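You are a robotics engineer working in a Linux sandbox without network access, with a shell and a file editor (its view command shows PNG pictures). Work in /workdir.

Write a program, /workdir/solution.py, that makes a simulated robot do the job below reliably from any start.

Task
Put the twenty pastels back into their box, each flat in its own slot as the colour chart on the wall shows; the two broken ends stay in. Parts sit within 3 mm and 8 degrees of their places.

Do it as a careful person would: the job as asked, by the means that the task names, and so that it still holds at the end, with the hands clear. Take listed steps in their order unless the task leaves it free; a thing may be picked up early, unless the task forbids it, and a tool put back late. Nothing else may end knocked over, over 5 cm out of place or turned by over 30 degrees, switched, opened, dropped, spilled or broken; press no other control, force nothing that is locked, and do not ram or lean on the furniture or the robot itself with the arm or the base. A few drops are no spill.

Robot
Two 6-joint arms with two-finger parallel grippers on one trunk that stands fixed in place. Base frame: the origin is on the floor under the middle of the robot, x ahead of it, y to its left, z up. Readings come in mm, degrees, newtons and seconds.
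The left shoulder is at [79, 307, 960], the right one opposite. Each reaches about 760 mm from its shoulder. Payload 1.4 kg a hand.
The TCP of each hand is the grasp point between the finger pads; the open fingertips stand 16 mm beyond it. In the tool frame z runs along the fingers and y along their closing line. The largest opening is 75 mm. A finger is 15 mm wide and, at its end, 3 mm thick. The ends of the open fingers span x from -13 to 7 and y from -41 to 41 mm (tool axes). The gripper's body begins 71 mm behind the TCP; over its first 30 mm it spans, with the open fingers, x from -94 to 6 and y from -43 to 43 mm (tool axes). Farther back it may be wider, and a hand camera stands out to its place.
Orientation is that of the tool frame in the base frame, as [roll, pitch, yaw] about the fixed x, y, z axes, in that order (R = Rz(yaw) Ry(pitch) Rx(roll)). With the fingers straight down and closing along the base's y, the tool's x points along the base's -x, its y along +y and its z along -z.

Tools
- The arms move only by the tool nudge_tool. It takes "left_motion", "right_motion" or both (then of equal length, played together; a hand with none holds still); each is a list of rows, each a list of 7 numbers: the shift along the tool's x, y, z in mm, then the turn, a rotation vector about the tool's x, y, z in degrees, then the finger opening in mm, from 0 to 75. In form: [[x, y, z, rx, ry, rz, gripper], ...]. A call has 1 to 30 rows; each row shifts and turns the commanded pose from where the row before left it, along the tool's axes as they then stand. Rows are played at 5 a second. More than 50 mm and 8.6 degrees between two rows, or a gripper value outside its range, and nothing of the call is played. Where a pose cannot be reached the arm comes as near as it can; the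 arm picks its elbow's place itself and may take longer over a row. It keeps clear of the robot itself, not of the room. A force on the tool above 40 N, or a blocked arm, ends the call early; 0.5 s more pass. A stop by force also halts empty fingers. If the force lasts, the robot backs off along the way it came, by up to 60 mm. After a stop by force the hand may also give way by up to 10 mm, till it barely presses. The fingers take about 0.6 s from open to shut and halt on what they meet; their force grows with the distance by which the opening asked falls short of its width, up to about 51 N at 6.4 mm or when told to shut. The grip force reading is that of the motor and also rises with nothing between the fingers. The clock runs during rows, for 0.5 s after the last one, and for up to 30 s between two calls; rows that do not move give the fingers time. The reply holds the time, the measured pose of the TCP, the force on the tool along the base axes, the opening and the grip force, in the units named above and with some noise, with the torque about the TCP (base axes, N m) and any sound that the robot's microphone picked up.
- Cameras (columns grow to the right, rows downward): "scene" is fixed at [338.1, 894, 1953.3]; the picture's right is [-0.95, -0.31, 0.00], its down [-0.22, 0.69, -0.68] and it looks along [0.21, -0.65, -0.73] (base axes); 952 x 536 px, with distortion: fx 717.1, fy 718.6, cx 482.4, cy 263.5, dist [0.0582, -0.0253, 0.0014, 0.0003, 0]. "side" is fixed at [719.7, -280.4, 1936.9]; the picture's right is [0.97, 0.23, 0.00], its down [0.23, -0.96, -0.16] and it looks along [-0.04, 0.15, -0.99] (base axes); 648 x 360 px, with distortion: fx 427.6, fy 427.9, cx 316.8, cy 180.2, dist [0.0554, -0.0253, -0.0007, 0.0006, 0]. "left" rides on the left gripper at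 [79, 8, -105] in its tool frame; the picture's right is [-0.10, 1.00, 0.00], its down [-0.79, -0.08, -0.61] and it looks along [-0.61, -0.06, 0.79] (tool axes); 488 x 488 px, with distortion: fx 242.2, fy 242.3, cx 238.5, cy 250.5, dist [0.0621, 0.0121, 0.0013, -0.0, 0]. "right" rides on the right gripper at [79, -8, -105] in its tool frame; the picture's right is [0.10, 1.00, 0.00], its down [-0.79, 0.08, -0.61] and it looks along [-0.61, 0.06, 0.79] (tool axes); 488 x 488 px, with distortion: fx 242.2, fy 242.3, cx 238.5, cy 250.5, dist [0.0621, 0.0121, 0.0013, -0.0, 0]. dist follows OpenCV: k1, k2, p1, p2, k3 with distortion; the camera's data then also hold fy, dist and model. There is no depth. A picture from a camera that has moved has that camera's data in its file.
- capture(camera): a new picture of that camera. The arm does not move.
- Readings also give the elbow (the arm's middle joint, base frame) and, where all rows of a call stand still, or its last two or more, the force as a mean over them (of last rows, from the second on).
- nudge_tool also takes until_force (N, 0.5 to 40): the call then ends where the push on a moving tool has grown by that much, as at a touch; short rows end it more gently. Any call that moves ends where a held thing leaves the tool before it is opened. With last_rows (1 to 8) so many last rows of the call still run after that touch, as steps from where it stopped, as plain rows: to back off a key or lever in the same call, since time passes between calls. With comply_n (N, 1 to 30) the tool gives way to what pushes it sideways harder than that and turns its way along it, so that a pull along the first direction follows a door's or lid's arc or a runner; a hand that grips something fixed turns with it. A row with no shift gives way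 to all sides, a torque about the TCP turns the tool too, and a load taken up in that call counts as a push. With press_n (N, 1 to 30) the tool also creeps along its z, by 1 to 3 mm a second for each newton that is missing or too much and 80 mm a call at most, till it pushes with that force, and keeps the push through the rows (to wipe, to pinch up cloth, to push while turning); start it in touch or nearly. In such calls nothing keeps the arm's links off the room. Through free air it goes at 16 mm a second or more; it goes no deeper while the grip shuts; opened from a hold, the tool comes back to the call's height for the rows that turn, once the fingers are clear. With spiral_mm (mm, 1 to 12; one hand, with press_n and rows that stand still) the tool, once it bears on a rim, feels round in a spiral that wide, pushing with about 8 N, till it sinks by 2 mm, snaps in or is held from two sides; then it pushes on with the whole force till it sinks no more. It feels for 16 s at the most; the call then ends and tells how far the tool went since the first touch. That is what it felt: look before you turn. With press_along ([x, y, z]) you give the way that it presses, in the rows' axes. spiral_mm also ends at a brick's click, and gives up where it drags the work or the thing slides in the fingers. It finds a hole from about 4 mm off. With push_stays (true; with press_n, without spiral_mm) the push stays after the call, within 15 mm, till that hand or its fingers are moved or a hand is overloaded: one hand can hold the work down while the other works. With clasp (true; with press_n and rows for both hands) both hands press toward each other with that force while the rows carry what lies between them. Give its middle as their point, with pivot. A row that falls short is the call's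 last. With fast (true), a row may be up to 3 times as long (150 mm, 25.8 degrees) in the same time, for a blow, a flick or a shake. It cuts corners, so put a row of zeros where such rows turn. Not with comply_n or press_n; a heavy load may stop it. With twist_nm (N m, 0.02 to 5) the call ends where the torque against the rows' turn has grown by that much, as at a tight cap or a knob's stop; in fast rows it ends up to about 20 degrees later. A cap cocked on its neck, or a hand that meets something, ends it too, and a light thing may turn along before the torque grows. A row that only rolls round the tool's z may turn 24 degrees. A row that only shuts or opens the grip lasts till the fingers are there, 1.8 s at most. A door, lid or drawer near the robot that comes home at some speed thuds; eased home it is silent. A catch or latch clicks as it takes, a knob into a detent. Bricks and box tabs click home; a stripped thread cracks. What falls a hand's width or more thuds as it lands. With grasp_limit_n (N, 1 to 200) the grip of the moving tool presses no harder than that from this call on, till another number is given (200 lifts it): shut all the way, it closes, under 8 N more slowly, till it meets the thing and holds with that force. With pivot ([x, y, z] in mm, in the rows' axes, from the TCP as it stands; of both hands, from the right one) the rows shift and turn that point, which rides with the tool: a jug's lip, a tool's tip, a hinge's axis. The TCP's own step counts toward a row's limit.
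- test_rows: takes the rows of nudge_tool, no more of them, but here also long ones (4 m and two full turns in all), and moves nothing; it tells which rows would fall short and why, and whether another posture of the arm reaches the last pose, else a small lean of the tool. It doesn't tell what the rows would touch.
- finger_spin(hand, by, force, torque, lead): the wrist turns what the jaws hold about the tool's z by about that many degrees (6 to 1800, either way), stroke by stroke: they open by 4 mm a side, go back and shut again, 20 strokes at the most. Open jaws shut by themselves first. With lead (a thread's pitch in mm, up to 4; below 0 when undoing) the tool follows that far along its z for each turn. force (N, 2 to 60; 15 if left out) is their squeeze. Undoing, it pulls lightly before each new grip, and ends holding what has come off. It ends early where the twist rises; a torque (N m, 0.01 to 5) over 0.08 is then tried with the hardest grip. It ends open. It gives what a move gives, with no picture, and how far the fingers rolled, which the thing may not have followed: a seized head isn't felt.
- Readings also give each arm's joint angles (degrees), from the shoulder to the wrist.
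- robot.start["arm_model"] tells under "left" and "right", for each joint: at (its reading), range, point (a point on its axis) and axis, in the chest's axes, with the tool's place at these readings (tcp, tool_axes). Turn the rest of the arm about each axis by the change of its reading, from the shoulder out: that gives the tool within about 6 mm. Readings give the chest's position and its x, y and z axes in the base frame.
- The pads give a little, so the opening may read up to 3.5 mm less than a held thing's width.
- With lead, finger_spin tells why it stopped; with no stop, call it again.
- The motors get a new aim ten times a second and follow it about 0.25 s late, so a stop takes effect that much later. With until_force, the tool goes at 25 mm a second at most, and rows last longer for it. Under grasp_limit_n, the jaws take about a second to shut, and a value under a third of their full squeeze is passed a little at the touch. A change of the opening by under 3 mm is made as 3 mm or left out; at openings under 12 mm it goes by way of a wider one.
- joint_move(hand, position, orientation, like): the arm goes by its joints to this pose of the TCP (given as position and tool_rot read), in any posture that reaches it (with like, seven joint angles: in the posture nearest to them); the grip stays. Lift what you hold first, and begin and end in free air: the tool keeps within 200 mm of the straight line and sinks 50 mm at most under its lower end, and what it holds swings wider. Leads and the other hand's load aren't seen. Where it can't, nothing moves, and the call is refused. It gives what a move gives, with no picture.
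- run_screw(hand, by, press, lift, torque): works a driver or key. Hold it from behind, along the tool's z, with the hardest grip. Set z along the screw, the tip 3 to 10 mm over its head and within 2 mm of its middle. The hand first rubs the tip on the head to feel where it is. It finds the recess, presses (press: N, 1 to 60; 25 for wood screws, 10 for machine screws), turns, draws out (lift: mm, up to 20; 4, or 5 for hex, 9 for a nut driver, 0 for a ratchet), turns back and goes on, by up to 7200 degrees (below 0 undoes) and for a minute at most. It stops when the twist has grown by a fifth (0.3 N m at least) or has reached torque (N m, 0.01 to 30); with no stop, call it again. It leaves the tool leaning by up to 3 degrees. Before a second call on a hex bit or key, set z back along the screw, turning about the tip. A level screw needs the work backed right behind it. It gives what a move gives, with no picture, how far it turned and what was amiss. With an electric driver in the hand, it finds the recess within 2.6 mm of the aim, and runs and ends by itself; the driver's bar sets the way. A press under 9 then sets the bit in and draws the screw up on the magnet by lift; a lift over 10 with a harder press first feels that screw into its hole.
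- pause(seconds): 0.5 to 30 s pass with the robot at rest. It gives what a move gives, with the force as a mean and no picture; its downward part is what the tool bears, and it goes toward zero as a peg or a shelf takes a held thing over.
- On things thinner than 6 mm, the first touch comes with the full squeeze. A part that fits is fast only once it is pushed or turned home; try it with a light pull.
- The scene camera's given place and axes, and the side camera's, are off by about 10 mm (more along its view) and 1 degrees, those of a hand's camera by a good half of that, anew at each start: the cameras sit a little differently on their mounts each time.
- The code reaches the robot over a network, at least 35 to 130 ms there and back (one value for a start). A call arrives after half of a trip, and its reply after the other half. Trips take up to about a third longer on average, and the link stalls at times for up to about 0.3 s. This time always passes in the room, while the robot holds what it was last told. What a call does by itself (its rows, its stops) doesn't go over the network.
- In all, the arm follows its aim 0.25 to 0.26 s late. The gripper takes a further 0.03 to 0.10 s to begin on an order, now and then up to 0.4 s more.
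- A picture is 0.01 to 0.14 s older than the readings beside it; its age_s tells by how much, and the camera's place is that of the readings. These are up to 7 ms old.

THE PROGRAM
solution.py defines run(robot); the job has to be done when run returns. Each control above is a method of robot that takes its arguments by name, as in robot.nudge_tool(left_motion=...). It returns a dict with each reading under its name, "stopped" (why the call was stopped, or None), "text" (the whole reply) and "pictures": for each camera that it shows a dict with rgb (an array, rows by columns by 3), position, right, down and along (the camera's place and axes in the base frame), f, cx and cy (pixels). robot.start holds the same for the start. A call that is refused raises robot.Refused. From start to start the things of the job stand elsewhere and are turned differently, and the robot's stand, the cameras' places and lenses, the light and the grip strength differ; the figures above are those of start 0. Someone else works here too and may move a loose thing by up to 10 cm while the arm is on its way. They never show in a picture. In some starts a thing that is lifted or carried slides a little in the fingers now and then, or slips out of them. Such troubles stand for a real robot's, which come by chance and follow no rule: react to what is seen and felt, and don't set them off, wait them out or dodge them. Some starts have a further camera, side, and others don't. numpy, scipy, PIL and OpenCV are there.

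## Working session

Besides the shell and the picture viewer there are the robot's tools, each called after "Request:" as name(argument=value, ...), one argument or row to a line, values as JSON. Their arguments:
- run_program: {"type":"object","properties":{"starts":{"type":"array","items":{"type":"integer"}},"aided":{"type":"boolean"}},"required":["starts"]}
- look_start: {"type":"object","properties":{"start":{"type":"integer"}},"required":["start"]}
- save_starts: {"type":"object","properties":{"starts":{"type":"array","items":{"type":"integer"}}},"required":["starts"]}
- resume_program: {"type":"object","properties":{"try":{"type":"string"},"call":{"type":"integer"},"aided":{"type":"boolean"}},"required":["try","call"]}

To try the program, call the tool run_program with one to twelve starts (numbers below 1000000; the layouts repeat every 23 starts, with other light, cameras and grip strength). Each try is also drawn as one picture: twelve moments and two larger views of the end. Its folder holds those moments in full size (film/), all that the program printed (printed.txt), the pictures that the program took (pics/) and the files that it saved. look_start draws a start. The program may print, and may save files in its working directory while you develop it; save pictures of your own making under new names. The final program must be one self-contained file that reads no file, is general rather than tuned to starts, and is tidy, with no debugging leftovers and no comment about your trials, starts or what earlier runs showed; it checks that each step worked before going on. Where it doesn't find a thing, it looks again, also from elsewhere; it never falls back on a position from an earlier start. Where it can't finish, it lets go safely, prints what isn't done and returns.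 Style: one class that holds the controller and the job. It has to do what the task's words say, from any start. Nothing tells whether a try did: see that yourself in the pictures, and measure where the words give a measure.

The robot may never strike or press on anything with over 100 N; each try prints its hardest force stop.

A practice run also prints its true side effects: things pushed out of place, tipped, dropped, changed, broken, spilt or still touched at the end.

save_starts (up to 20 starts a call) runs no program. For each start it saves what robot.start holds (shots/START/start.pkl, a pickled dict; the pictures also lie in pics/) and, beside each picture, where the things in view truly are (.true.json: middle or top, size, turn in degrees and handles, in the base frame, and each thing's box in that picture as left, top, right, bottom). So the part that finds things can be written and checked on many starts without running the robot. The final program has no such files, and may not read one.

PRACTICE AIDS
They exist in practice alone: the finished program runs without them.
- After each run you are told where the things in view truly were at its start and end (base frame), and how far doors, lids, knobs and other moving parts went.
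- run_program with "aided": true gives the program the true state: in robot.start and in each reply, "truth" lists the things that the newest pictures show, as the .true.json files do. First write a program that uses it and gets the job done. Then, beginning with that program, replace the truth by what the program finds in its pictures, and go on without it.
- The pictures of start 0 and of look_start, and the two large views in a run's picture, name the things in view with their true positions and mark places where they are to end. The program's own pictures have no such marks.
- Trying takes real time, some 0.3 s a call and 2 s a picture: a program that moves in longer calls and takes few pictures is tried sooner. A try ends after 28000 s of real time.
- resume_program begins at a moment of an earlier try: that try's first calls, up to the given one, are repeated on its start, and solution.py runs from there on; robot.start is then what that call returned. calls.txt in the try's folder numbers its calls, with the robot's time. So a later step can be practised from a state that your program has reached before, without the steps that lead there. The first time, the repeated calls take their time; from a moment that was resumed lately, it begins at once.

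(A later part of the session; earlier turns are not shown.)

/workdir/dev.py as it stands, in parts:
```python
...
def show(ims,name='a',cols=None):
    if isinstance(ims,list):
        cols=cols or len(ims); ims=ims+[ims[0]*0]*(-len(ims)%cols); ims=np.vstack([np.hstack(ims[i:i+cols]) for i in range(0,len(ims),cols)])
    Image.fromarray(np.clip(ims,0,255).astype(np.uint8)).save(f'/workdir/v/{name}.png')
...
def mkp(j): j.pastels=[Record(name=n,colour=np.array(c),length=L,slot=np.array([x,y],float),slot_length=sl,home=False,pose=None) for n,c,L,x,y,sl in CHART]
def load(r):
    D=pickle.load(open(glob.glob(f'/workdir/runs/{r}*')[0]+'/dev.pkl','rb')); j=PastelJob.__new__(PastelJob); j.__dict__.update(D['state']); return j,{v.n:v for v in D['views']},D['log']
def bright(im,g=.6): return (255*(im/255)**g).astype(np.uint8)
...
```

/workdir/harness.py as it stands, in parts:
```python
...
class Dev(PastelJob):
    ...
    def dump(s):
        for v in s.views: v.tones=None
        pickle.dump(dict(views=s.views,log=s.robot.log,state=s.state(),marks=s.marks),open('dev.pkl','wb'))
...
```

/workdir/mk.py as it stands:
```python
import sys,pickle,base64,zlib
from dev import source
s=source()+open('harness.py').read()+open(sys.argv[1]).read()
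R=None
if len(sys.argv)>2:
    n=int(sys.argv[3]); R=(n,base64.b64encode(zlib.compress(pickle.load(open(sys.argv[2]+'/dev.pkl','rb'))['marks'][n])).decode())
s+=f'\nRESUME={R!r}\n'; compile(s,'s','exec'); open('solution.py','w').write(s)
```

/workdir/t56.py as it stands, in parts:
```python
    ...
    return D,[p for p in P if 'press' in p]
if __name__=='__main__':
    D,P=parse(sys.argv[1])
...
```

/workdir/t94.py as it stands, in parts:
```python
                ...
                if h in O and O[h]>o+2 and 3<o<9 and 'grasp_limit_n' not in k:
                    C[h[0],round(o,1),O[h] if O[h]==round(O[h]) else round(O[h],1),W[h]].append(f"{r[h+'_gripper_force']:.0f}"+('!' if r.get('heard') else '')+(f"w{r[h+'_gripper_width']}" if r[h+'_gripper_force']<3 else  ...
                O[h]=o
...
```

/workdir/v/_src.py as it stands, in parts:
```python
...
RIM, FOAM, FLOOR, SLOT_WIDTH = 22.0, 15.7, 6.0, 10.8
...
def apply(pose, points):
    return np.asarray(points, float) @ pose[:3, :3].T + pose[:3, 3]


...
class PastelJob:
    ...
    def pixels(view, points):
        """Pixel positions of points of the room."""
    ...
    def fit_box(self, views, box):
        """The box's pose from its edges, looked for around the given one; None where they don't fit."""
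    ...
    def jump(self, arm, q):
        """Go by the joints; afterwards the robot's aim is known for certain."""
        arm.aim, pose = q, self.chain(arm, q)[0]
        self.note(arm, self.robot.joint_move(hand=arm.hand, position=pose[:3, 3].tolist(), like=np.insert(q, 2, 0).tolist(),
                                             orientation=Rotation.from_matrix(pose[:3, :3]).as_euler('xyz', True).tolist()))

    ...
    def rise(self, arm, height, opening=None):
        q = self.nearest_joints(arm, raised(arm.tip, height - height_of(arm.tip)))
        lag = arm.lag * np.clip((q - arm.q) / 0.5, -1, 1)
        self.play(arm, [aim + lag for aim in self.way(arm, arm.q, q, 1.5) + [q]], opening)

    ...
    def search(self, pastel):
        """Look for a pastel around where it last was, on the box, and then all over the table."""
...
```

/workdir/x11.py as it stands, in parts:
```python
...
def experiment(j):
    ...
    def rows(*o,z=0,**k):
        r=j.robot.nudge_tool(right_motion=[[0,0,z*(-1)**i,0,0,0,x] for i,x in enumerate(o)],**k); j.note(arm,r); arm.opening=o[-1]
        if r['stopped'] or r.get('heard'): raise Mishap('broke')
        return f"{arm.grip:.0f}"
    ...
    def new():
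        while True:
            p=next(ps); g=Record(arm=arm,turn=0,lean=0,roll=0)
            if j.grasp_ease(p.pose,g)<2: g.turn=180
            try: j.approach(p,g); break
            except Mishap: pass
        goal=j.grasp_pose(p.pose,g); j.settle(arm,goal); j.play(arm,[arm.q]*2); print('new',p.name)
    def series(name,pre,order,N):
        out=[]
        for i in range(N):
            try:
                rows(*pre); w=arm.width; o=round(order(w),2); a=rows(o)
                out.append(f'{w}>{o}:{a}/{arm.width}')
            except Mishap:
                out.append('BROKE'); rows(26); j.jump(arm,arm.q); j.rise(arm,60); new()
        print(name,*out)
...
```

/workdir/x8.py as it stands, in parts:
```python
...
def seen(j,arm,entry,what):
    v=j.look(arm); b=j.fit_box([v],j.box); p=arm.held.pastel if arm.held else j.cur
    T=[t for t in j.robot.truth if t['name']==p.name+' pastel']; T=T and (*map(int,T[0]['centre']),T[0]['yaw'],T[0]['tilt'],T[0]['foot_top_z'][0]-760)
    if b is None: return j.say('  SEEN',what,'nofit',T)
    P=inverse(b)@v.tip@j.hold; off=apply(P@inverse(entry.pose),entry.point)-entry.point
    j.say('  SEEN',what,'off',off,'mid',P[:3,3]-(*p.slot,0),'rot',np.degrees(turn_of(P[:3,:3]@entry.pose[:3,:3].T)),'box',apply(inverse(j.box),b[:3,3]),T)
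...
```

```bash
cd /workdir; grep -v '^\.\.\.' runs/029_start124/printed.txt | cut -c1-200
```

```text
new sky blue
f0 30.4>6.96:33/9.2 29.7>6.96:31/9.2 30.1>6.96:26/9.2 30.1>6.96:31/9.2
f0 30.4>6.9:33/9.2 30.6>6.9:33/9.2 30.2>6.9:34/9.2 30.2>6.9:33/9.2
f0 30.1>6.8:25/9.2 30.1>6.8:34/9.2 30.1>6.8:25/9.2 30.6>6.8:33/9.2
f0 29.7>6.7:31/9.2 30.4>6.7:34/9.2 29.9>6.7:34/9.2 30.1>6.7:33/9.2
f0 30.4>8.45:30/9.2 30.1>8.45:31/9.2 30.4>8.45:29/9.2
f0 30.2>8.3:30/9.2 30.1>8.3:31/9.2 30.1>8.3:31/9.2
f0 30.1>8.1:31/9.2 29.7>8.1:11/9.5 29.9>8.1:10/9.5
m0.4 29.5>7.8:32/9.2 30.1>7.0:26/9.2 30.2>7.2:33/9.2 30.1>7.0:34/9.2 30.1>7.0:33/9.2 30.1>7.0:33/9.2 30.1>7.0:33/9.2
m0.3 30.1>6.8:34/9.2 30.1>6.8:34/9.2 30.1>6.8:33/9.2 30.1>6.8:33/9.2 30.1>6.8:34/9.2 30.1>6.8:33/9.2 30.1>6.8:33/9.2
m0.2 30.1>6.6:33/9.2 30.1>6.6:33/9.2 30.1>6.6:34/9.2 30.1>6.6:34/9.2 30.1>6.6:33/9.2 30.1>6.6:34/9.2 30.1>6.6:34/9.2
m0.1 30.1>6.4:33/9.2 30.1>6.4:34/9.2 30.1>6.4:34/9.2 30.1>6.4:33/9.2 30.1>6.4:34/9.2 30.1>6.4:33/9.2 30.1>6.4:34/9.2
m0 30.1>6.2:33/9.2 30.1>6.2:33/9.2 30.1>6.2:33/9.2 30.1>6.2:33/9.2 30.1>6.2:33/9.2 30.1>6.2:33/9.2 30.1>6.2:34/9.2
```

```bash
cd /workdir; python3 - <<'E'
s=open('x11.py').read()
s=s[:s.index("    def series")]+'''    def series(name,steps,N):
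        out=[]
        for i in range(N):
            try:
                a=[]
                for o,k in steps:
                    t=j.robot.last['time_s']; rows(*o,**k); a.append(f"{arm.width}" if arm.grip<2 else f"{arm.grip:.0f}({j.robot.last['time_s']-t:.1f})")
                out.append('>'.join(a))
            except Mishap:
                out.append('>'.join(a)+'BROKE'); rows(26); j.jump(arm,arm.q); j.rise(arm,60); new()
        print(name,*out)
    new(); Z=dict(z=.5)
    for w in (30,45,65,16):
        series(f'one moving row from {w}',[([w],{}),([6.9],Z),([6.9]*6,Z)],5)
    series('then still rows',[([45],{}),([6.9],Z),([6.9]*2,{})],4)
    series('still from 65',[([65],{}),([6.9],{}),([6.9]*6,Z)],4)
    series('two moving',[([30],{}),([6.9]*2,Z),([6.9]*6,Z)],4)
    series('order 5.5',[([45],{}),([5.5],Z),([5.5]*6,Z)],4)
    series('order 7.8',[([45],{}),([7.8],Z),([7.8]*6,Z)],4)
'''
open('x11.py','w').write(s)
E
python3 mk.py x11.py runs/026_start124 198
```

```text
(no output)
```

Request:
resume_program(
  try="026_start124",
  call=198,
)

```text
start 124: the program ran to its end; ended at 500 s after 133 calls; force stops 0; side effects: pastel sky blue broken; pastel teal is still touched; picture: runs/030_start124/film.png
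truly, at the start (base frame, mm): black pastel middle [467.0, 229.0, 765.0], turned -158.0 degrees; dark grey pastel middle [453.0, -170.0, 765.0], turned -102.0 degrees; umber pastel middle [552.0, 43.0, 765.0], turned -4.0 degrees; navy blue pastel middle [467.0, 39.0, 765.0], turned -18.0 degrees; royal blue pastel middle [458.0, -84.0, 765.0], turned 135.0 degrees; sky blue pastel middle [400.0, -21.0, 765.0], turned -162.0 degrees; dark green pastel middle [533.0, 180.0, 765.0], turned 15.0 degrees; teal pastel middle [527.0, -343.0, 765.0], turned 160.0 degrees; light green pastel middle [525.0, -92.0, 765.0], turned -16.0 degrees; yellow pastel middle [604.0, 196.0, 765.0], turned 44.0 degrees; dark brown pastel middle [604.0, -388.0, 765.0], turned 25.0 degrees; sienna pastel middle [520.0, -200.0, 765.0], turned -126.0 degrees; violet pastel middle [511.0, 96.0, 765.0], turned -178.0 degrees; magenta pastel middle [398.0, 91.0, 765.0], turned 90.0 degrees; red pastel middle [560.0, -255.0, 765.0], turned -164.0 degrees; dark orange pastel middle [547.0, 237.0, 765.0], turned 118.0 degrees
truly, at the end (base frame, mm): black pastel middle [467.0, 229.0, 765.0], turned -158.0 degrees; dark grey pastel middle [466.0, -274.0, 765.0], turned -149.0 degrees; umber pastel middle [552.0, 43.0, 765.0], turned -4.0 degrees; navy blue pastel middle [467.0, 39.0, 765.0], turned -18.0 degrees; royal blue pastel middle [418.0, -483.0, 765.0], turned 1.0 degrees; sky blue pastel middle [8147.0, -16852.0, -59995.0], turned -162.0 degrees; dark green pastel middle [533.0, 180.0, 765.0], turned 15.0 degrees; teal pastel middle [528.0, -339.0, 765.0], turned 161.0 degrees; light green pastel middle [452.0, -419.0, 765.0], turned 0.0 degrees; yellow pastel middle [604.0,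 196.0, 765.0], turned 44.0 degrees; dark brown pastel middle [604.0, -388.0, 765.0], turned 25.0 degrees; sienna pastel middle [464.0, -228.0, 765.0], turned -150.0 degrees; violet pastel middle [511.0, 96.0, 765.0], turned -178.0 degrees; magenta pastel middle [398.0, 91.0, 765.0], turned 90.0 degrees; red pastel middle [560.0, -255.0, 765.0], turned -164.0 degrees; dark orange pastel middle [547.0, 237.0, 765.0], turned 118.0 degrees
1.1)
still from 65 65.2>32(1.4)>33(1.8) 64.6>32(1.5)>32(1.8) 65.3>35(1.2)>35(1.8) 64.8>33(1.5)>32(1.8)
two moving 29.9>31(1.5)>31(1.8) 29.9>31(1.4)>31(1.8) 29.9>31(1.4)>32(1.8) 29.9>31(1.4)>31(1.8)
order 5.5 44.8>33(1.1)>34(1.9) 44.8>34(1.2)>35(1.8) 44.8>37(1.2)>37(1.9) 44.8>36(1.2)>36(1.8)
order 7.8 44.8>32(1.2)>32(1.8) 44.8>32(1.2)>31(1.8) 45.2>31(1.0)>31(1.8) 45.2>31(1.3)>31(1.8)
......................................................................................................................................................
......................................................................................................................................................
......................................................................................................................................................
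......................................................................................................................................................
......................................................................................................................................................
......................................................................................................................................................
......................................................................................................................................................
......................................................................................................................................................
......................................................................................................................................................
......................................................................................................................................................
......................................................................................................................................................
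......................................................................................................................................................
......................................................................................................................................................
......................................................................................................................................................
```

```bash
cd /workdir; grep -v '^\.\.\.' runs/030_start124/printed.txt | cut -c1-200
```

```text
new sky blue
[209 0s] HEARD crash
new teal
one moving row from 30 30.4>33(1.0)>34(1.8) BROKE 30.1>35(1.1)>35(1.8) 29.9>32(1.2)>31(1.9) 29.9>32(1.2)>32(2.0)
one moving row from 45 44.8>31(1.0)>32(1.8) 44.8>31(1.2)>31(1.8) 44.8>31(1.0)>31(1.9) 44.8>31(1.0)>32(1.8) 44.8>32(1.1)>32(1.8)
one moving row from 65 64.8>32(1.5)>32(1.8) 65.3>32(1.4)>32(1.9) 64.8>31(1.4)>31(1.9) 65.0>33(1.4)>33(1.9) 65.2>31(1.4)>31(1.8)
one moving row from 16 15.8>31(1.2)>32(1.8) 15.8>31(1.2)>32(1.8) 15.8>32(1.1)>31(1.8) 15.8>31(1.3)>31(1.8) 15.8>32(1.4)>31(1.9)
then still rows 44.8>32(1.2)>30(1.0) 44.8>31(1.2)>30(1.0) 44.8>30(1.2)>30(1.1) 44.8>32(1.0)>31(1.1)
still from 65 65.2>32(1.4)>33(1.8) 64.6>32(1.5)>32(1.8) 65.3>35(1.2)>35(1.8) 64.8>33(1.5)>32(1.8)
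two moving 29.9>31(1.5)>31(1.8) 29.9>31(1.4)>31(1.8) 29.9>31(1.4)>32(1.8) 29.9>31(1.4)>31(1.8)
order 5.5 44.8>33(1.1)>34(1.9) 44.8>34(1.2)>35(1.8) 44.8>37(1.2)>37(1.9) 44.8>36(1.2)>36(1.8)
order 7.8 44.8>32(1.2)>32(1.8) 44.8>32(1.2)>31(1.8) 45.2>31(1.0)>31(1.8) 45.2>31(1.3)>31(1.8)
```

```bash
cd /workdir; python3 - <<'E'
s=open('x11.py').read()
s=s[:s.index("    new(); Z=")]+'''    new(); Z=dict(z=.5)
    for lim in (12,14,10,16):
        for o in (5.0,0):
            series(f'lim {lim} {o}',[([75,75,30],{}),([o],dict(grasp_limit_n=lim)),([o]*6,Z),([o]*3,{})],7)
'''
open('x11.py','w').write(s)
E
python3 mk.py x11.py runs/026_start124 198
```

```text
(no output)
```

Request:
resume_program(
  try="026_start124",
  call=198,
)

```text
start 124: the program ran to its end; ended at 867 s after 237 calls; force stops 0; side effects: pastel sky blue broken; pastel teal is still touched; picture: runs/031_start124/film.png
truly, at the start (base frame, mm): black pastel middle [467.0, 229.0, 765.0], turned -158.0 degrees; dark grey pastel middle [453.0, -170.0, 765.0], turned -102.0 degrees; umber pastel middle [552.0, 43.0, 765.0], turned -4.0 degrees; navy blue pastel middle [467.0, 39.0, 765.0], turned -18.0 degrees; royal blue pastel middle [458.0, -84.0, 765.0], turned 135.0 degrees; sky blue pastel middle [400.0, -21.0, 765.0], turned -162.0 degrees; dark green pastel middle [533.0, 180.0, 765.0], turned 15.0 degrees; teal pastel middle [527.0, -343.0, 765.0], turned 160.0 degrees; light green pastel middle [525.0, -92.0, 765.0], turned -16.0 degrees; yellow pastel middle [604.0, 196.0, 765.0], turned 44.0 degrees; dark brown pastel middle [604.0, -388.0, 765.0], turned 25.0 degrees; sienna pastel middle [520.0, -200.0, 765.0], turned -126.0 degrees; violet pastel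 middle [511.0, 96.0, 765.0], turned -178.0 degrees; magenta pastel middle [398.0, 91.0, 765.0], turned 90.0 degrees; red pastel middle [560.0, -255.0, 765.0], turned -164.0 degrees; dark orange pastel middle [547.0, 237.0, 765.0], turned 118.0 degrees
truly, at the end (base frame, mm): black pastel middle [467.0, 229.0, 765.0], turned -158.0 degrees; dark grey pastel middle [466.0, -274.0, 765.0], turned -149.0 degrees; umber pastel middle [552.0, 43.0, 765.0], turned -4.0 degrees; navy blue pastel middle [467.0, 39.0, 765.0], turned -18.0 degrees; royal blue pastel middle [418.0, -483.0, 765.0], turned 1.0 degrees; sky blue pastel middle [8147.0, -16852.0, -59995.0], turned -162.0 degrees; dark green pastel middle [533.0, 180.0, 765.0], turned 15.0 degrees; teal pastel middle [527.0, -342.0, 765.0], turned 161.0 degrees; light green pastel middle [452.0, -419.0, 765.0], turned 0.0 degrees; yellow pastel middle [604.0, 196.0, 765.0], turned 44.0 degrees; dark brown pastel middle [604.0, -388.0, 765.0], turned 25.0 degrees; sienna pastel middle [464.0, -228.0, 765.0], turned -150.0 degrees; violet pastel middle [511.0, 96.0, 765.0], turned -178.0 degrees; magenta pastel middle [398.0, 91.0, 765.0], turned 90.0 degrees; red pastel middle [560.0, -255.0, 765.0], turned -164.0 degrees; dark orange pastel middle [547.0, 237.0, 765.0], turned 118.0 degrees
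30.1>32(2.5)>31(1.8)>31(1.2) 30.1>31(2.4)>32(1.8)>31(1.3) 30.1>29(2.2)>28(1.8)>29(1.2) 30.1>30(2.2)>30(1.8)>30(1.2) 30.1>31(2.4)>31(1.8)>31(1.3) 30.1>31(2.4)>31(1.8)>31(1.2)
lim 16 0 30.2>30(2.2)>30(1.8)>30(1.2) 30.2>30(2.4)>30(1.8)>31(1.2) 29.5>32(2.0)>32(1.8)>32(1.2) 30.8>28(2.4)>28(1.8)>28(1.2) 30.1>31(2.2)>31(1.8)>31(1.2) 30.1>31(2.3)>31(1.8)>31(1.2) 30.4>29(2.4)>30(1.8)>29(1.3)
......................................................................................................................................................
......................................................................................................................................................
......................................................................................................................................................
......................................................................................................................................................
......................................................................................................................................................
......................................................................................................................................................
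......................................................................................................................................................
......................................................................................................................................................
......................................................................................................................................................
......................................................................................................................................................
......................................................................................................................................................
......................................................................................................................................................
......................................................................................................................................................
......................................................................................................................................................
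```

```bash
cd /workdir; grep -v '^\.\.\.' runs/031_start124/printed.txt | sed 's/(1.[89])//g; s/(1.2)//g' | cut -c1-260
```

```text
new sky blue
lim 12 5.0 30.4>29(2.5)>29>29 30.4>30(2.5)>30>30 29.9>31(2.2)>31>31 30.4>30(2.2)>30>29(1.3) 30.4>29(2.2)>29>29 30.6>28(2.2)>28>28 29.9>10(2.0)>9>9(1.3)
lim 12 0 30.1>7(2.2)>8>8 30.1>9(2.2)>9>9(1.3) 30.2>28(2.2)>27>28(1.3) 29.9>9(2.2)>9>9 30.1>8(2.0)>8>8 29.9>10(2.2)>10>10 30.4>30(2.2)>30>30(1.3)
lim 14 5.0 29.9>10(2.2)>10>10(1.3) 30.2>31(2.4)>31>31(1.3) 30.1>31(2.2)>30>31 30.8>27(2.2)>27>26 29.9>10(2.3)>10>10 30.1>28(2.3)>29>29 29.7>31(2.0)>31>31
lim 14 0 29.7>10(2.0)>11>11 30.1>28(2.2)>28>28 32.6>12(2.3)>12>12(1.3) 30.1>30(2.2)>29>30 30.2>30(2.2)>30>30 29.9>10(2.3)>10>10 30.2>30(2.3)>30>30
lim 10 5.0 29.9>10(2.0)>10>10 30.1>7(2.0)>7>7 30.8>11(2.2)>11>11 30.1>8(2.0)>8>8 30.1>18(2.2)>17>18 29.9>18(2.2)>18>18 30.8>28(2.2)>28>28
[351 0s] HEARD crash
new teal
lim 10 0 30.1>18(2.2)>18>18(1.3) 30.2BROKE 29.3>22(2.2)>22>22 30.2>31(2.0)>30>30 29.7>10(2.2)>10>11 30.1>6(2.2)>7>8 30.8>27(2.2)>28>27
lim 16 5.0 29.7>31(2.2)>31>31 30.1>32(2.5)>31>31 30.1>31(2.4)>32>31(1.3) 30.1>29(2.2)>28>29 30.1>30(2.2)>30>30 30.1>31(2.4)>31>31(1.3) 30.1>31(2.4)>31>31
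lim 16 0 30.2>30(2.2)>30>30 30.2>30(2.4)>30>31 29.5>32(2.0)>32>32 30.8>28(2.4)>28>28 30.1>31(2.2)>31>31 30.1>31(2.3)>31>31 30.4>29(2.4)>30>29(1.3)
```

```bash
cd /workdir; python3 - <<'E'
s=open('x11.py').read()
s=s[:s.index("    new(); Z=")]+'''    new(); Z=dict(z=-3); z=dict(z=.5)
    for i in range(2):
        series('one',[([75,45],{}),([6.9],dict(z=3*(-1)**(i+1))),([6.9],dict(z=-3*(-1)**(i+1))),([6.9]*2,z)],3)
    for a,b in ((6.6,7.2),(6.6,7.8),(6.0,7.2),(6.6,8.3),(6.0,7.8)):
        series(f'{a} {b}',[([75,45],{}),([a,b],Z),([b]*4,z)],5)
    series('late',[([75,45],{}),([6.6,6.6,7.6,7.6],Z),([7.6]*4,z)],5)
'''
open('x11.py','w').write(s)
E
python3 mk.py x11.py runs/026_start124 198
```

```text
(no output)
```

Request:
resume_program(
  try="026_start124",
  call=198,
)

```text
start 124: the program ran to its end; ended at 487 s after 121 calls; force stops 0; side effects: pastel sky blue is still touched; picture: runs/032_start124/film.png
truly, at the start (base frame, mm): black pastel middle [467.0, 229.0, 765.0], turned -158.0 degrees; dark grey pastel middle [453.0, -170.0, 765.0], turned -102.0 degrees; umber pastel middle [552.0, 43.0, 765.0], turned -4.0 degrees; navy blue pastel middle [467.0, 39.0, 765.0], turned -18.0 degrees; royal blue pastel middle [458.0, -84.0, 765.0], turned 135.0 degrees; sky blue pastel middle [400.0, -21.0, 765.0], turned -162.0 degrees; dark green pastel middle [533.0, 180.0, 765.0], turned 15.0 degrees; teal pastel middle [527.0, -343.0, 765.0], turned 160.0 degrees; light green pastel middle [525.0, -92.0, 765.0], turned -16.0 degrees; yellow pastel middle [604.0, 196.0, 765.0], turned 44.0 degrees; dark brown pastel middle [604.0, -388.0, 765.0], turned 25.0 degrees; sienna pastel middle [520.0, -200.0, 765.0], turned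 -126.0 degrees; violet pastel middle [511.0, 96.0, 765.0], turned -178.0 degrees; magenta pastel middle [398.0, 91.0, 765.0], turned 90.0 degrees; red pastel middle [560.0, -255.0, 765.0], turned -164.0 degrees; dark orange pastel middle [547.0, 237.0, 765.0], turned 118.0 degrees
truly, at the end (base frame, mm): black pastel middle [467.0, 229.0, 765.0], turned -158.0 degrees; dark grey pastel middle [466.0, -274.0, 765.0], turned -149.0 degrees; umber pastel middle [552.0, 43.0, 765.0], turned -4.0 degrees; navy blue pastel middle [467.0, 39.0, 765.0], turned -18.0 degrees; royal blue pastel middle [418.0, -483.0, 765.0], turned 1.0 degrees; sky blue pastel middle [399.0, -20.0, 765.0], turned -162.0 degrees; dark green pastel middle [533.0, 180.0, 765.0], turned 15.0 degrees; teal pastel middle [527.0, -343.0, 765.0], turned 160.0 degrees; light green pastel middle [452.0, -419.0, 765.0], turned 0.0 degrees; yellow pastel middle [604.0, 196.0, 765.0], turned 44.0 degrees; dark brown pastel middle [604.0, -388.0, 765.0], turned 25.0 degrees; sienna pastel middle [464.0, -228.0, 765.0], turned -150.0 degrees; violet pastel middle [511.0, 96.0, 765.0], turned -178.0 degrees; magenta pastel middle [398.0, 91.0, 765.0], turned 90.0 degrees; red pastel middle [560.0, -255.0, 765.0], turned -164.0 degrees; dark orange pastel middle [547.0, 237.0, 765.0], turned 118.0 degrees
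)>33(1.4) 45.0>33(1.5)>34(1.4) 45.0>34(1.6)>34(1.4)
6.6 8.3 45.0>33(1.5)>32(1.5) 44.6>11(1.0)>11(1.4) 44.8>11(1.1)>11(1.4) 45.0>9(1.5)>9(1.5) 44.6>12(1.0)>11(1.4)
6.0 7.8 45.0>32(1.6)>33(1.4) 44.8>32(1.5)>32(1.5) 45.0>16(1.5)>16(1.4) 45.0>15(1.5)>15(1.5) 44.8>15(1.5)>16(1.5)
late 45.0>18(1.4)>18(1.5) 45.0>18(1.4)>18(1.4) 44.6>31(1.4)>31(1.5) 44.6>32(1.4)>31(1.4) 44.6>32(1.5)>32(1.4)
......................................................................................................................................................
......................................................................................................................................................
......................................................................................................................................................
......................................................................................................................................................
......................................................................................................................................................
......................................................................................................................................................
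......................................................................................................................................................
......................................................................................................................................................
......................................................................................................................................................
......................................................................................................................................................
......................................................................................................................................................
......................................................................................................................................................
......................................................................................................................................................
......................................................................................................................................................
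```

```bash
cd /workdir; grep -v '^\.\.\.' runs/032_start124/printed.txt | cut -c1-260
```

```text
new sky blue
one 45.0>34(1.4)>33(0.8)>34(1.0) 44.8>31(1.4)>31(0.8)>31(1.2) 44.6>32(0.8)>31(0.8)>32(1.0)
one 45.0>34(0.8)>34(0.9)>33(1.0) 44.8>31(1.4)>31(0.8)>31(1.0) 45.0>34(1.3)>34(0.8)>34(1.0)
6.6 7.2 45.0>33(1.5)>34(1.4) 45.0>33(1.6)>34(1.4) 45.0>34(1.5)>33(1.5) 45.0>33(1.5)>34(1.4) 44.6>32(1.1)>32(1.4)
6.6 7.8 45.0>19(1.6)>20(1.4) 45.0>33(1.6)>32(1.4) 45.0>33(1.5)>32(1.5) 45.0>33(1.5)>33(1.5) 44.8>31(1.0)>31(1.4)
6.0 7.2 44.8>33(1.5)>33(1.4) 44.8>32(1.5)>32(1.5) 44.6>34(1.5)>33(1.4) 45.0>33(1.5)>34(1.4) 45.0>34(1.6)>34(1.4)
6.6 8.3 45.0>33(1.5)>32(1.5) 44.6>11(1.0)>11(1.4) 44.8>11(1.1)>11(1.4) 45.0>9(1.5)>9(1.5) 44.6>12(1.0)>11(1.4)
6.0 7.8 45.0>32(1.6)>33(1.4) 44.8>32(1.5)>32(1.5) 45.0>16(1.5)>16(1.4) 45.0>15(1.5)>15(1.5) 44.8>15(1.5)>16(1.5)
late 45.0>18(1.4)>18(1.5) 45.0>18(1.4)>18(1.4) 44.6>31(1.4)>31(1.5) 44.6>32(1.4)>31(1.4) 44.6>32(1.5)>32(1.4)
```

```bash
cd /workdir; python3 - <<'E'
s=open('x11.py').read()
s=s[:s.index("    new(); Z=")]+'''    new(); Z=dict(z=-3); z=dict(z=.5)
    pre=[([75],{}),([30],{})]
    series('6x6.6 Z',pre+[([6.6]*6,Z),([6.6]*2,{})],6)
    series('6x6.6 z',pre+[([6.6]*6,z)],5)
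    series('4x6.6 Z',pre+[([6.6]*4,Z)],5)
    series('late',pre+[([6.6,6.6,7.6,7.6],Z),([7.6]*2,{})],6)
    series('later',pre+[([6.6]*4+[7.6]*2,Z)],5)
    series('late 6.0',pre+[([6.0]*2+[7.0]*2,Z)],5)
    series('late 5.4',pre+[([5.4]*2+[6.4,7.4],Z)],5)
    series('6x5.4',pre+[([5.4]*6,Z)],5)
'''
open('x11.py','w').write(s)
E
python3 mk.py x11.py runs/026_start124 198
```

```text
(no output)
```

Request:
resume_program(
  try="026_start124",
  call=198,
)

```text
start 124: the program ran to its end; ended at 519 s after 153 calls; force stops 0; side effects: pastel sky blue broken; pastel teal is still touched; picture: runs/033_start124/film.png
truly, at the start (base frame, mm): black pastel middle [467.0, 229.0, 765.0], turned -158.0 degrees; dark grey pastel middle [453.0, -170.0, 765.0], turned -102.0 degrees; umber pastel middle [552.0, 43.0, 765.0], turned -4.0 degrees; navy blue pastel middle [467.0, 39.0, 765.0], turned -18.0 degrees; royal blue pastel middle [458.0, -84.0, 765.0], turned 135.0 degrees; sky blue pastel middle [400.0, -21.0, 765.0], turned -162.0 degrees; dark green pastel middle [533.0, 180.0, 765.0], turned 15.0 degrees; teal pastel middle [527.0, -343.0, 765.0], turned 160.0 degrees; light green pastel middle [525.0, -92.0, 765.0], turned -16.0 degrees; yellow pastel middle [604.0, 196.0, 765.0], turned 44.0 degrees; dark brown pastel middle [604.0, -388.0, 765.0], turned 25.0 degrees; sienna pastel middle [520.0, -200.0, 765.0], turned -126.0 degrees; violet pastel middle [511.0, 96.0, 765.0], turned -178.0 degrees; magenta pastel middle [398.0, 91.0, 765.0], turned 90.0 degrees; red pastel middle [560.0, -255.0, 765.0], turned -164.0 degrees; dark orange pastel middle [547.0, 237.0, 765.0], turned 118.0 degrees
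truly, at the end (base frame, mm): black pastel middle [467.0, 229.0, 765.0], turned -158.0 degrees; dark grey pastel middle [466.0, -274.0, 765.0], turned -149.0 degrees; umber pastel middle [552.0, 43.0, 765.0], turned -4.0 degrees; navy blue pastel middle [467.0, 39.0, 765.0], turned -18.0 degrees; royal blue pastel middle [418.0, -483.0, 765.0], turned 1.0 degrees; sky blue pastel middle [8147.0, -16852.0, -59995.0], turned -162.0 degrees; dark green pastel middle [533.0, 180.0, 765.0], turned 15.0 degrees; teal pastel middle [527.0, -341.0, 765.0], turned 161.0 degrees; light green pastel middle [452.0, -419.0, 765.0], turned 0.0 degrees; yellow pastel middle [604.0, 196.0, 765.0], turned 44.0 degrees; dark brown pastel middle [604.0, -388.0, 765.0], turned 25.0 degrees; sienna pastel middle [464.0, -228.0, 765.0], turned -150.0 degrees; violet pastel middle [511.0, 96.0, 765.0], turned -178.0 degrees; magenta pastel middle [398.0, 91.0, 765.0], turned 90.0 degrees; red pastel middle [560.0, -255.0, 765.0], turned -164.0 degrees; dark orange pastel middle [547.0, 237.0, 765.0], turned 118.0 degrees
.2>34(1.8) 75.1>30.1>34(1.9) 75.1>30.2>33(1.8) 74.5>29.7>32(1.8)
late 6.0 74.5>30.2>33(1.4) 74.5>30.4>34(1.4) 74.9>29.9>33(1.4) 75.1>30.1>34(1.5) 74.5>29.5>21(1.4)
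[316 0s] HEARD crash
new teal
late 5.4 74.7>30.2BROKE 74.7>29.5>36(1.4) 75.1>30.4>35(1.4) 74.5>30.4>37(1.4) 75.1>30.2>36(1.4)
6x5.4 74.9>30.1>35(1.8) 74.9>30.4>35(1.8) 74.5>29.9>34(1.8) 74.5>29.7>34(1.9) 75.1>30.1>35(1.8)
......................................................................................................................................................
......................................................................................................................................................
......................................................................................................................................................
......................................................................................................................................................
......................................................................................................................................................
......................................................................................................................................................
......................................................................................................................................................
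......................................................................................................................................................
......................................................................................................................................................
......................................................................................................................................................
......................................................................................................................................................
......................................................................................................................................................
......................................................................................................................................................
......................................................................................................................................................
```

```bash
cd /workdir; grep -v '^\.\.\.' runs/033_start124/printed.txt | cut -c1-260
```

```text
new sky blue
6x6.6 Z 75.1>30.4>34(1.9)>34(1.1) 74.5>29.5>33(1.9)>33(1.0) 75.1>30.1>34(1.8)>34(1.0) 74.5>30.4>34(1.9)>33(1.0) 74.5>29.7>32(1.9)>31(1.0) 74.9>29.9>36(1.9)>35(1.0)
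6x6.6 z 75.1>30.2>33(2.3) 75.1>30.6>32(2.2) 75.1>30.1>34(2.0) 75.1>30.4>33(2.4) 74.5>29.7>32(2.2)
4x6.6 Z 75.1>30.1>35(1.4) 75.1>30.1>33(1.4) 75.1>30.1>35(1.4) 75.1>30.1>33(1.5) 75.1>30.6>32(1.4)
late 75.1>30.1>34(1.7)>34(1.0) 74.5>30.1>16(1.4)>17(1.0) 74.7>29.5>32(1.4)>32(1.1) 75.1>30.4>32(1.4)>33(1.1) 75.1>30.4>33(1.4)>34(1.1) 74.5>30.4>33(1.4)>33(1.1)
later 74.5>29.5>33(1.8) 75.1>30.2>34(1.8) 75.1>30.1>34(1.9) 75.1>30.2>33(1.8) 74.5>29.7>32(1.8)
late 6.0 74.5>30.2>33(1.4) 74.5>30.4>34(1.4) 74.9>29.9>33(1.4) 75.1>30.1>34(1.5) 74.5>29.5>21(1.4)
[316 0s] HEARD crash
new teal
late 5.4 74.7>30.2BROKE 74.7>29.5>36(1.4) 75.1>30.4>35(1.4) 74.5>30.4>37(1.4) 75.1>30.2>36(1.4)
6x5.4 74.9>30.1>35(1.8) 74.9>30.4>35(1.8) 74.5>29.9>34(1.8) 74.5>29.7>34(1.9) 75.1>30.1>35(1.8)
```

```bash
cd /workdir
python3 - <<'E'
s=open('x11.py').read()
s=s[:s.index("    new(); Z=")]+'''    new(); Z=dict(z=-3); z=dict(z=.5)
    pre=[([30],{})]
    series('fast',pre+[([6.8],dict(fast=True,z=-3))],2); series('fast',pre+[([6.8]*2,dict(fast=True,z=-3))],2)
    series('comply',pre+[([6.8]*2,dict(comply_n=20))],3)
    series('twist',pre+[([6.8]*2,dict(twist_nm=3,z=-3))],3)
    res={}
    for i in range(60):
        try:
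            rows((55,62,70,75)[i%4]); rows(30); w=arm.width; c=(w-7.25)%1+7.25; m=(.35,.45,.25)[i%3]; o=round(2*(c+m)-8 if c+m<8 else min(c+m,8.45),2)
            res.setdefault(w,[]).append(f'{o}:{rows(o)}/{arm.width}')
        except Mishap:
            print('BROKE',w,o); rows(26); j.jump(arm,arm.q); j.rise(arm,60); new()
    for w in sorted(res): print(w,*sorted(res[w]))
    series('until',pre+[([6.8]*4,dict(until_force=30,z=-3))],3)
    series('press',pre+[([6.8]*2,dict(press_n=1))],3)
'''
s=s.replace("if r['stopped'] or r.get('heard')","if r.get('heard')")
open('x11.py','w').write(s)
E
python3 mk.py x11.py runs/026_start124 198
```

```text
(no output)
```

Request:
resume_program(
  try="026_start124",
  call=198,
)

```text
start 124: the program ran to its end; ended at 563 s after 219 calls; force stops 0; side effects: pastel sky blue is still touched; picture: runs/034_start124/film.png
truly, at the start (base frame, mm): black pastel middle [467.0, 229.0, 765.0], turned -158.0 degrees; dark grey pastel middle [453.0, -170.0, 765.0], turned -102.0 degrees; umber pastel middle [552.0, 43.0, 765.0], turned -4.0 degrees; navy blue pastel middle [467.0, 39.0, 765.0], turned -18.0 degrees; royal blue pastel middle [458.0, -84.0, 765.0], turned 135.0 degrees; sky blue pastel middle [400.0, -21.0, 765.0], turned -162.0 degrees; dark green pastel middle [533.0, 180.0, 765.0], turned 15.0 degrees; teal pastel middle [527.0, -343.0, 765.0], turned 160.0 degrees; light green pastel middle [525.0, -92.0, 765.0], turned -16.0 degrees; yellow pastel middle [604.0, 196.0, 765.0], turned 44.0 degrees; dark brown pastel middle [604.0, -388.0, 765.0], turned 25.0 degrees; sienna pastel middle [520.0, -200.0, 765.0], turned -126.0 degrees; violet pastel middle [511.0, 96.0, 765.0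], turned -178.0 degrees; magenta pastel middle [398.0, 91.0, 765.0], turned 90.0 degrees; red pastel middle [560.0, -255.0, 765.0], turned -164.0 degrees; dark orange pastel middle [547.0, 237.0, 765.0], turned 118.0 degrees
truly, at the end (base frame, mm): black pastel middle [467.0, 229.0, 765.0], turned -158.0 degrees; dark grey pastel middle [466.0, -274.0, 765.0], turned -149.0 degrees; umber pastel middle [552.0, 43.0, 765.0], turned -4.0 degrees; navy blue pastel middle [467.0, 39.0, 765.0], turned -18.0 degrees; royal blue pastel middle [418.0, -483.0, 765.0], turned 1.0 degrees; sky blue pastel middle [397.0, -21.0, 765.0], turned -162.0 degrees; dark green pastel middle [533.0, 180.0, 765.0], turned 15.0 degrees; teal pastel middle [527.0, -343.0, 765.0], turned 160.0 degrees; light green pastel middle [452.0, -419.0, 765.0], turned 0.0 degrees; yellow pastel middle [604.0, 196.0, 765.0], turned 44.0 degrees; dark brown pastel middle [604.0, -388.0, 765.0], turned 25.0 degrees; sienna pastel middle [464.0, -228.0, 765.0], turned -150.0 degrees; violet pastel middle [511.0, 96.0, 765.0], turned -178.0 degrees; magenta pastel middle [398.0, 91.0, 765.0], turned 90.0 degrees; red pastel middle [560.0, -255.0, 765.0], turned -164.0 degrees; dark orange pastel middle [547.0, 237.0, 765.0], turned 118.0 degrees
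.5 8.45:7/9.5 8.45:7/9.5 8.45:8/9.5 8.45:8/9.5 8.45:8/9.5
30.2 8.45:0/8.5 8.45:0/8.6 8.45:0/8.6 8.45:0/8.6 8.45:0/8.6 8.45:0/8.6 8.45:29/8.8 8.45:30/8.8 8.45:30/8.8 8.45:30/8.8 8.45:30/8.8 8.45:30/8.8 8.45:30/8.8
30.4 7.3:0/6.8 7.3:33/8.8 7.5:34/8.8 7.5:34/8.8 7.7:0/6.8 7.7:13/9.2 7.7:34/8.8
30.6 7.9:11/9.4 7.9:11/9.4
until 30.2>6.5 30.4>7.0 30.1>5.9
press 29.9>5.8 29.9>7.7 29.7>7.4
......................................................................................................................................................
......................................................................................................................................................
......................................................................................................................................................
......................................................................................................................................................
......................................................................................................................................................
......................................................................................................................................................
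......................................................................................................................................................
......................................................................................................................................................
......................................................................................................................................................
......................................................................................................................................................
......................................................................................................................................................
......................................................................................................................................................
......................................................................................................................................................
......................................................................................................................................................
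```

```bash
cd /workdir; grep -v '^\.\.\.' runs/034_start124/printed.txt | cut -c1-300
```

```text
new sky blue
fast 30.4>33(1.4) 30.1>26(1.4)
fast 30.2>34(1.0) 30.1>35(1.1)
comply 29.9>32(1.4) 29.9>35(1.2) 29.9>32(1.5)
twist 29.9>35(1.0) 29.9>31(1.1) 29.9>36(1.0)
29.5 7.7:33/8.8 7.7:33/8.8 7.9:11/9.4 7.9:12/9.4
29.7 7.9:10/9.4
29.9 8.15:0/7.6 8.15:10/9.4 8.15:10/9.4 8.15:8/9.4 8.25:10/9.4 8.25:8/9.4 8.25:9/9.4 8.35:10/9.4 8.35:10/9.4 8.35:8/9.4 8.35:9/9.4 8.35:9/9.4 8.35:9/9.4
30.1 8.35:0/8.3 8.35:0/8.3 8.35:30/8.8 8.35:31/8.8 8.35:31/8.8 8.35:31/8.8 8.35:8/9.5 8.45:0/7.9 8.45:0/7.9 8.45:0/7.9 8.45:0/8.3 8.45:0/8.3 8.45:30/8.8 8.45:31/8.8 8.45:7/9.5 8.45:7/9.5 8.45:7/9.5 8.45:8/9.5 8.45:8/9.5 8.45:8/9.5
30.2 8.45:0/8.5 8.45:0/8.6 8.45:0/8.6 8.45:0/8.6 8.45:0/8.6 8.45:0/8.6 8.45:29/8.8 8.45:30/8.8 8.45:30/8.8 8.45:30/8.8 8.45:30/8.8 8.45:30/8.8 8.45:30/8.8
30.4 7.3:0/6.8 7.3:33/8.8 7.5:34/8.8 7.5:34/8.8 7.7:0/6.8 7.7:13/9.2 7.7:34/8.8
30.6 7.9:11/9.4 7.9:11/9.4
until 30.2>6.5 30.4>7.0 30.1>5.9
press 29.9>5.8 29.9>7.7 29.7>7.4
```

```bash
cd /workdir
cat > t95.py <<'E'
from dev import *
import re
S=[]
for run in sorted(glob.glob('runs/026_*')):
    j,V,L=load(run[5:]); names={p.name:p for p in j.pastels}
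    for l in open(run+'/printed.txt'):
        m=re.match(r'\[(\d+) \d+s\] STATE (.*?) (flat|raised|askew|empty) ',l)
        if not m: continue
        v=V[int(m[1])]; p=names[m[2]]; T=re.search(r'T z=(-?\d+) tilt=(\S+)',l)
        for q,h in zip(j.pastels,v.homes): q.home=h
        box=j.fit_box([v],v.box); v.tones=None; v.truth=None
        if box is not None: S.append(Record(run=run[-3:],n=int(m[1]),k=p.index,name=p.name,view=v,box=box,z=T and int(T[1])-760,tilt=T and float(T[2]),old=m[3]))
    del V,L
pickle.dump(S,open('states.pkl','wb')); print(len(S))
E
python3 t95.py
cat > t96.py <<'E'
from dev import *
S=pickle.load(open('states.pkl','rb')); j=PastelJob.__new__(PastelJob); mkp(j)
def strip(s,z=4):
    p=j.pastels[s.k]; out=np.sign(p.slot[1]); X,Y=np.meshgrid(np.arange(22,-16,-1/z),np.arange(-36,36,1/z)*out,indexing='ij')
    w=j.pixels(s.view,apply(s.box,np.stack([X+p.slot[0],Y+p.slot[1],X*0+FOAM],-1))).astype(np.float32)
    im=bright(cv2.remap(s.view.rgb,w[...,0],w[...,1],cv2.INTER_LINEAR),.45).copy()
    cv2.putText(im,f'{s.run}:{s.n} {s.name} {s.z}/{s.tilt}',(2,11),0,.38,(255,255,0),1)
    for x in(-5,5): im[int((22-x)*z),:8]=255
    return im
if __name__=='__main__':
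    out=[]
    for name in sys.argv[1].split(','):
        A=[s for s in S if s.name==name]; seen=set(); B=[]
        for s in A:
            if (s.run,s.z) not in seen: seen.add((s.run,s.z)); B.append(s)
        B.sort(key=lambda s:s.z or 0); B=[B[int(i)] for i in np.linspace(0,len(B)-1,5)]
        out+=[strip(s) for s in B]
    show(out,cols=5)
E
python3 t96.py "black,navy blue,dark green,dark grey,dark brown,white"
```

```text
247
```

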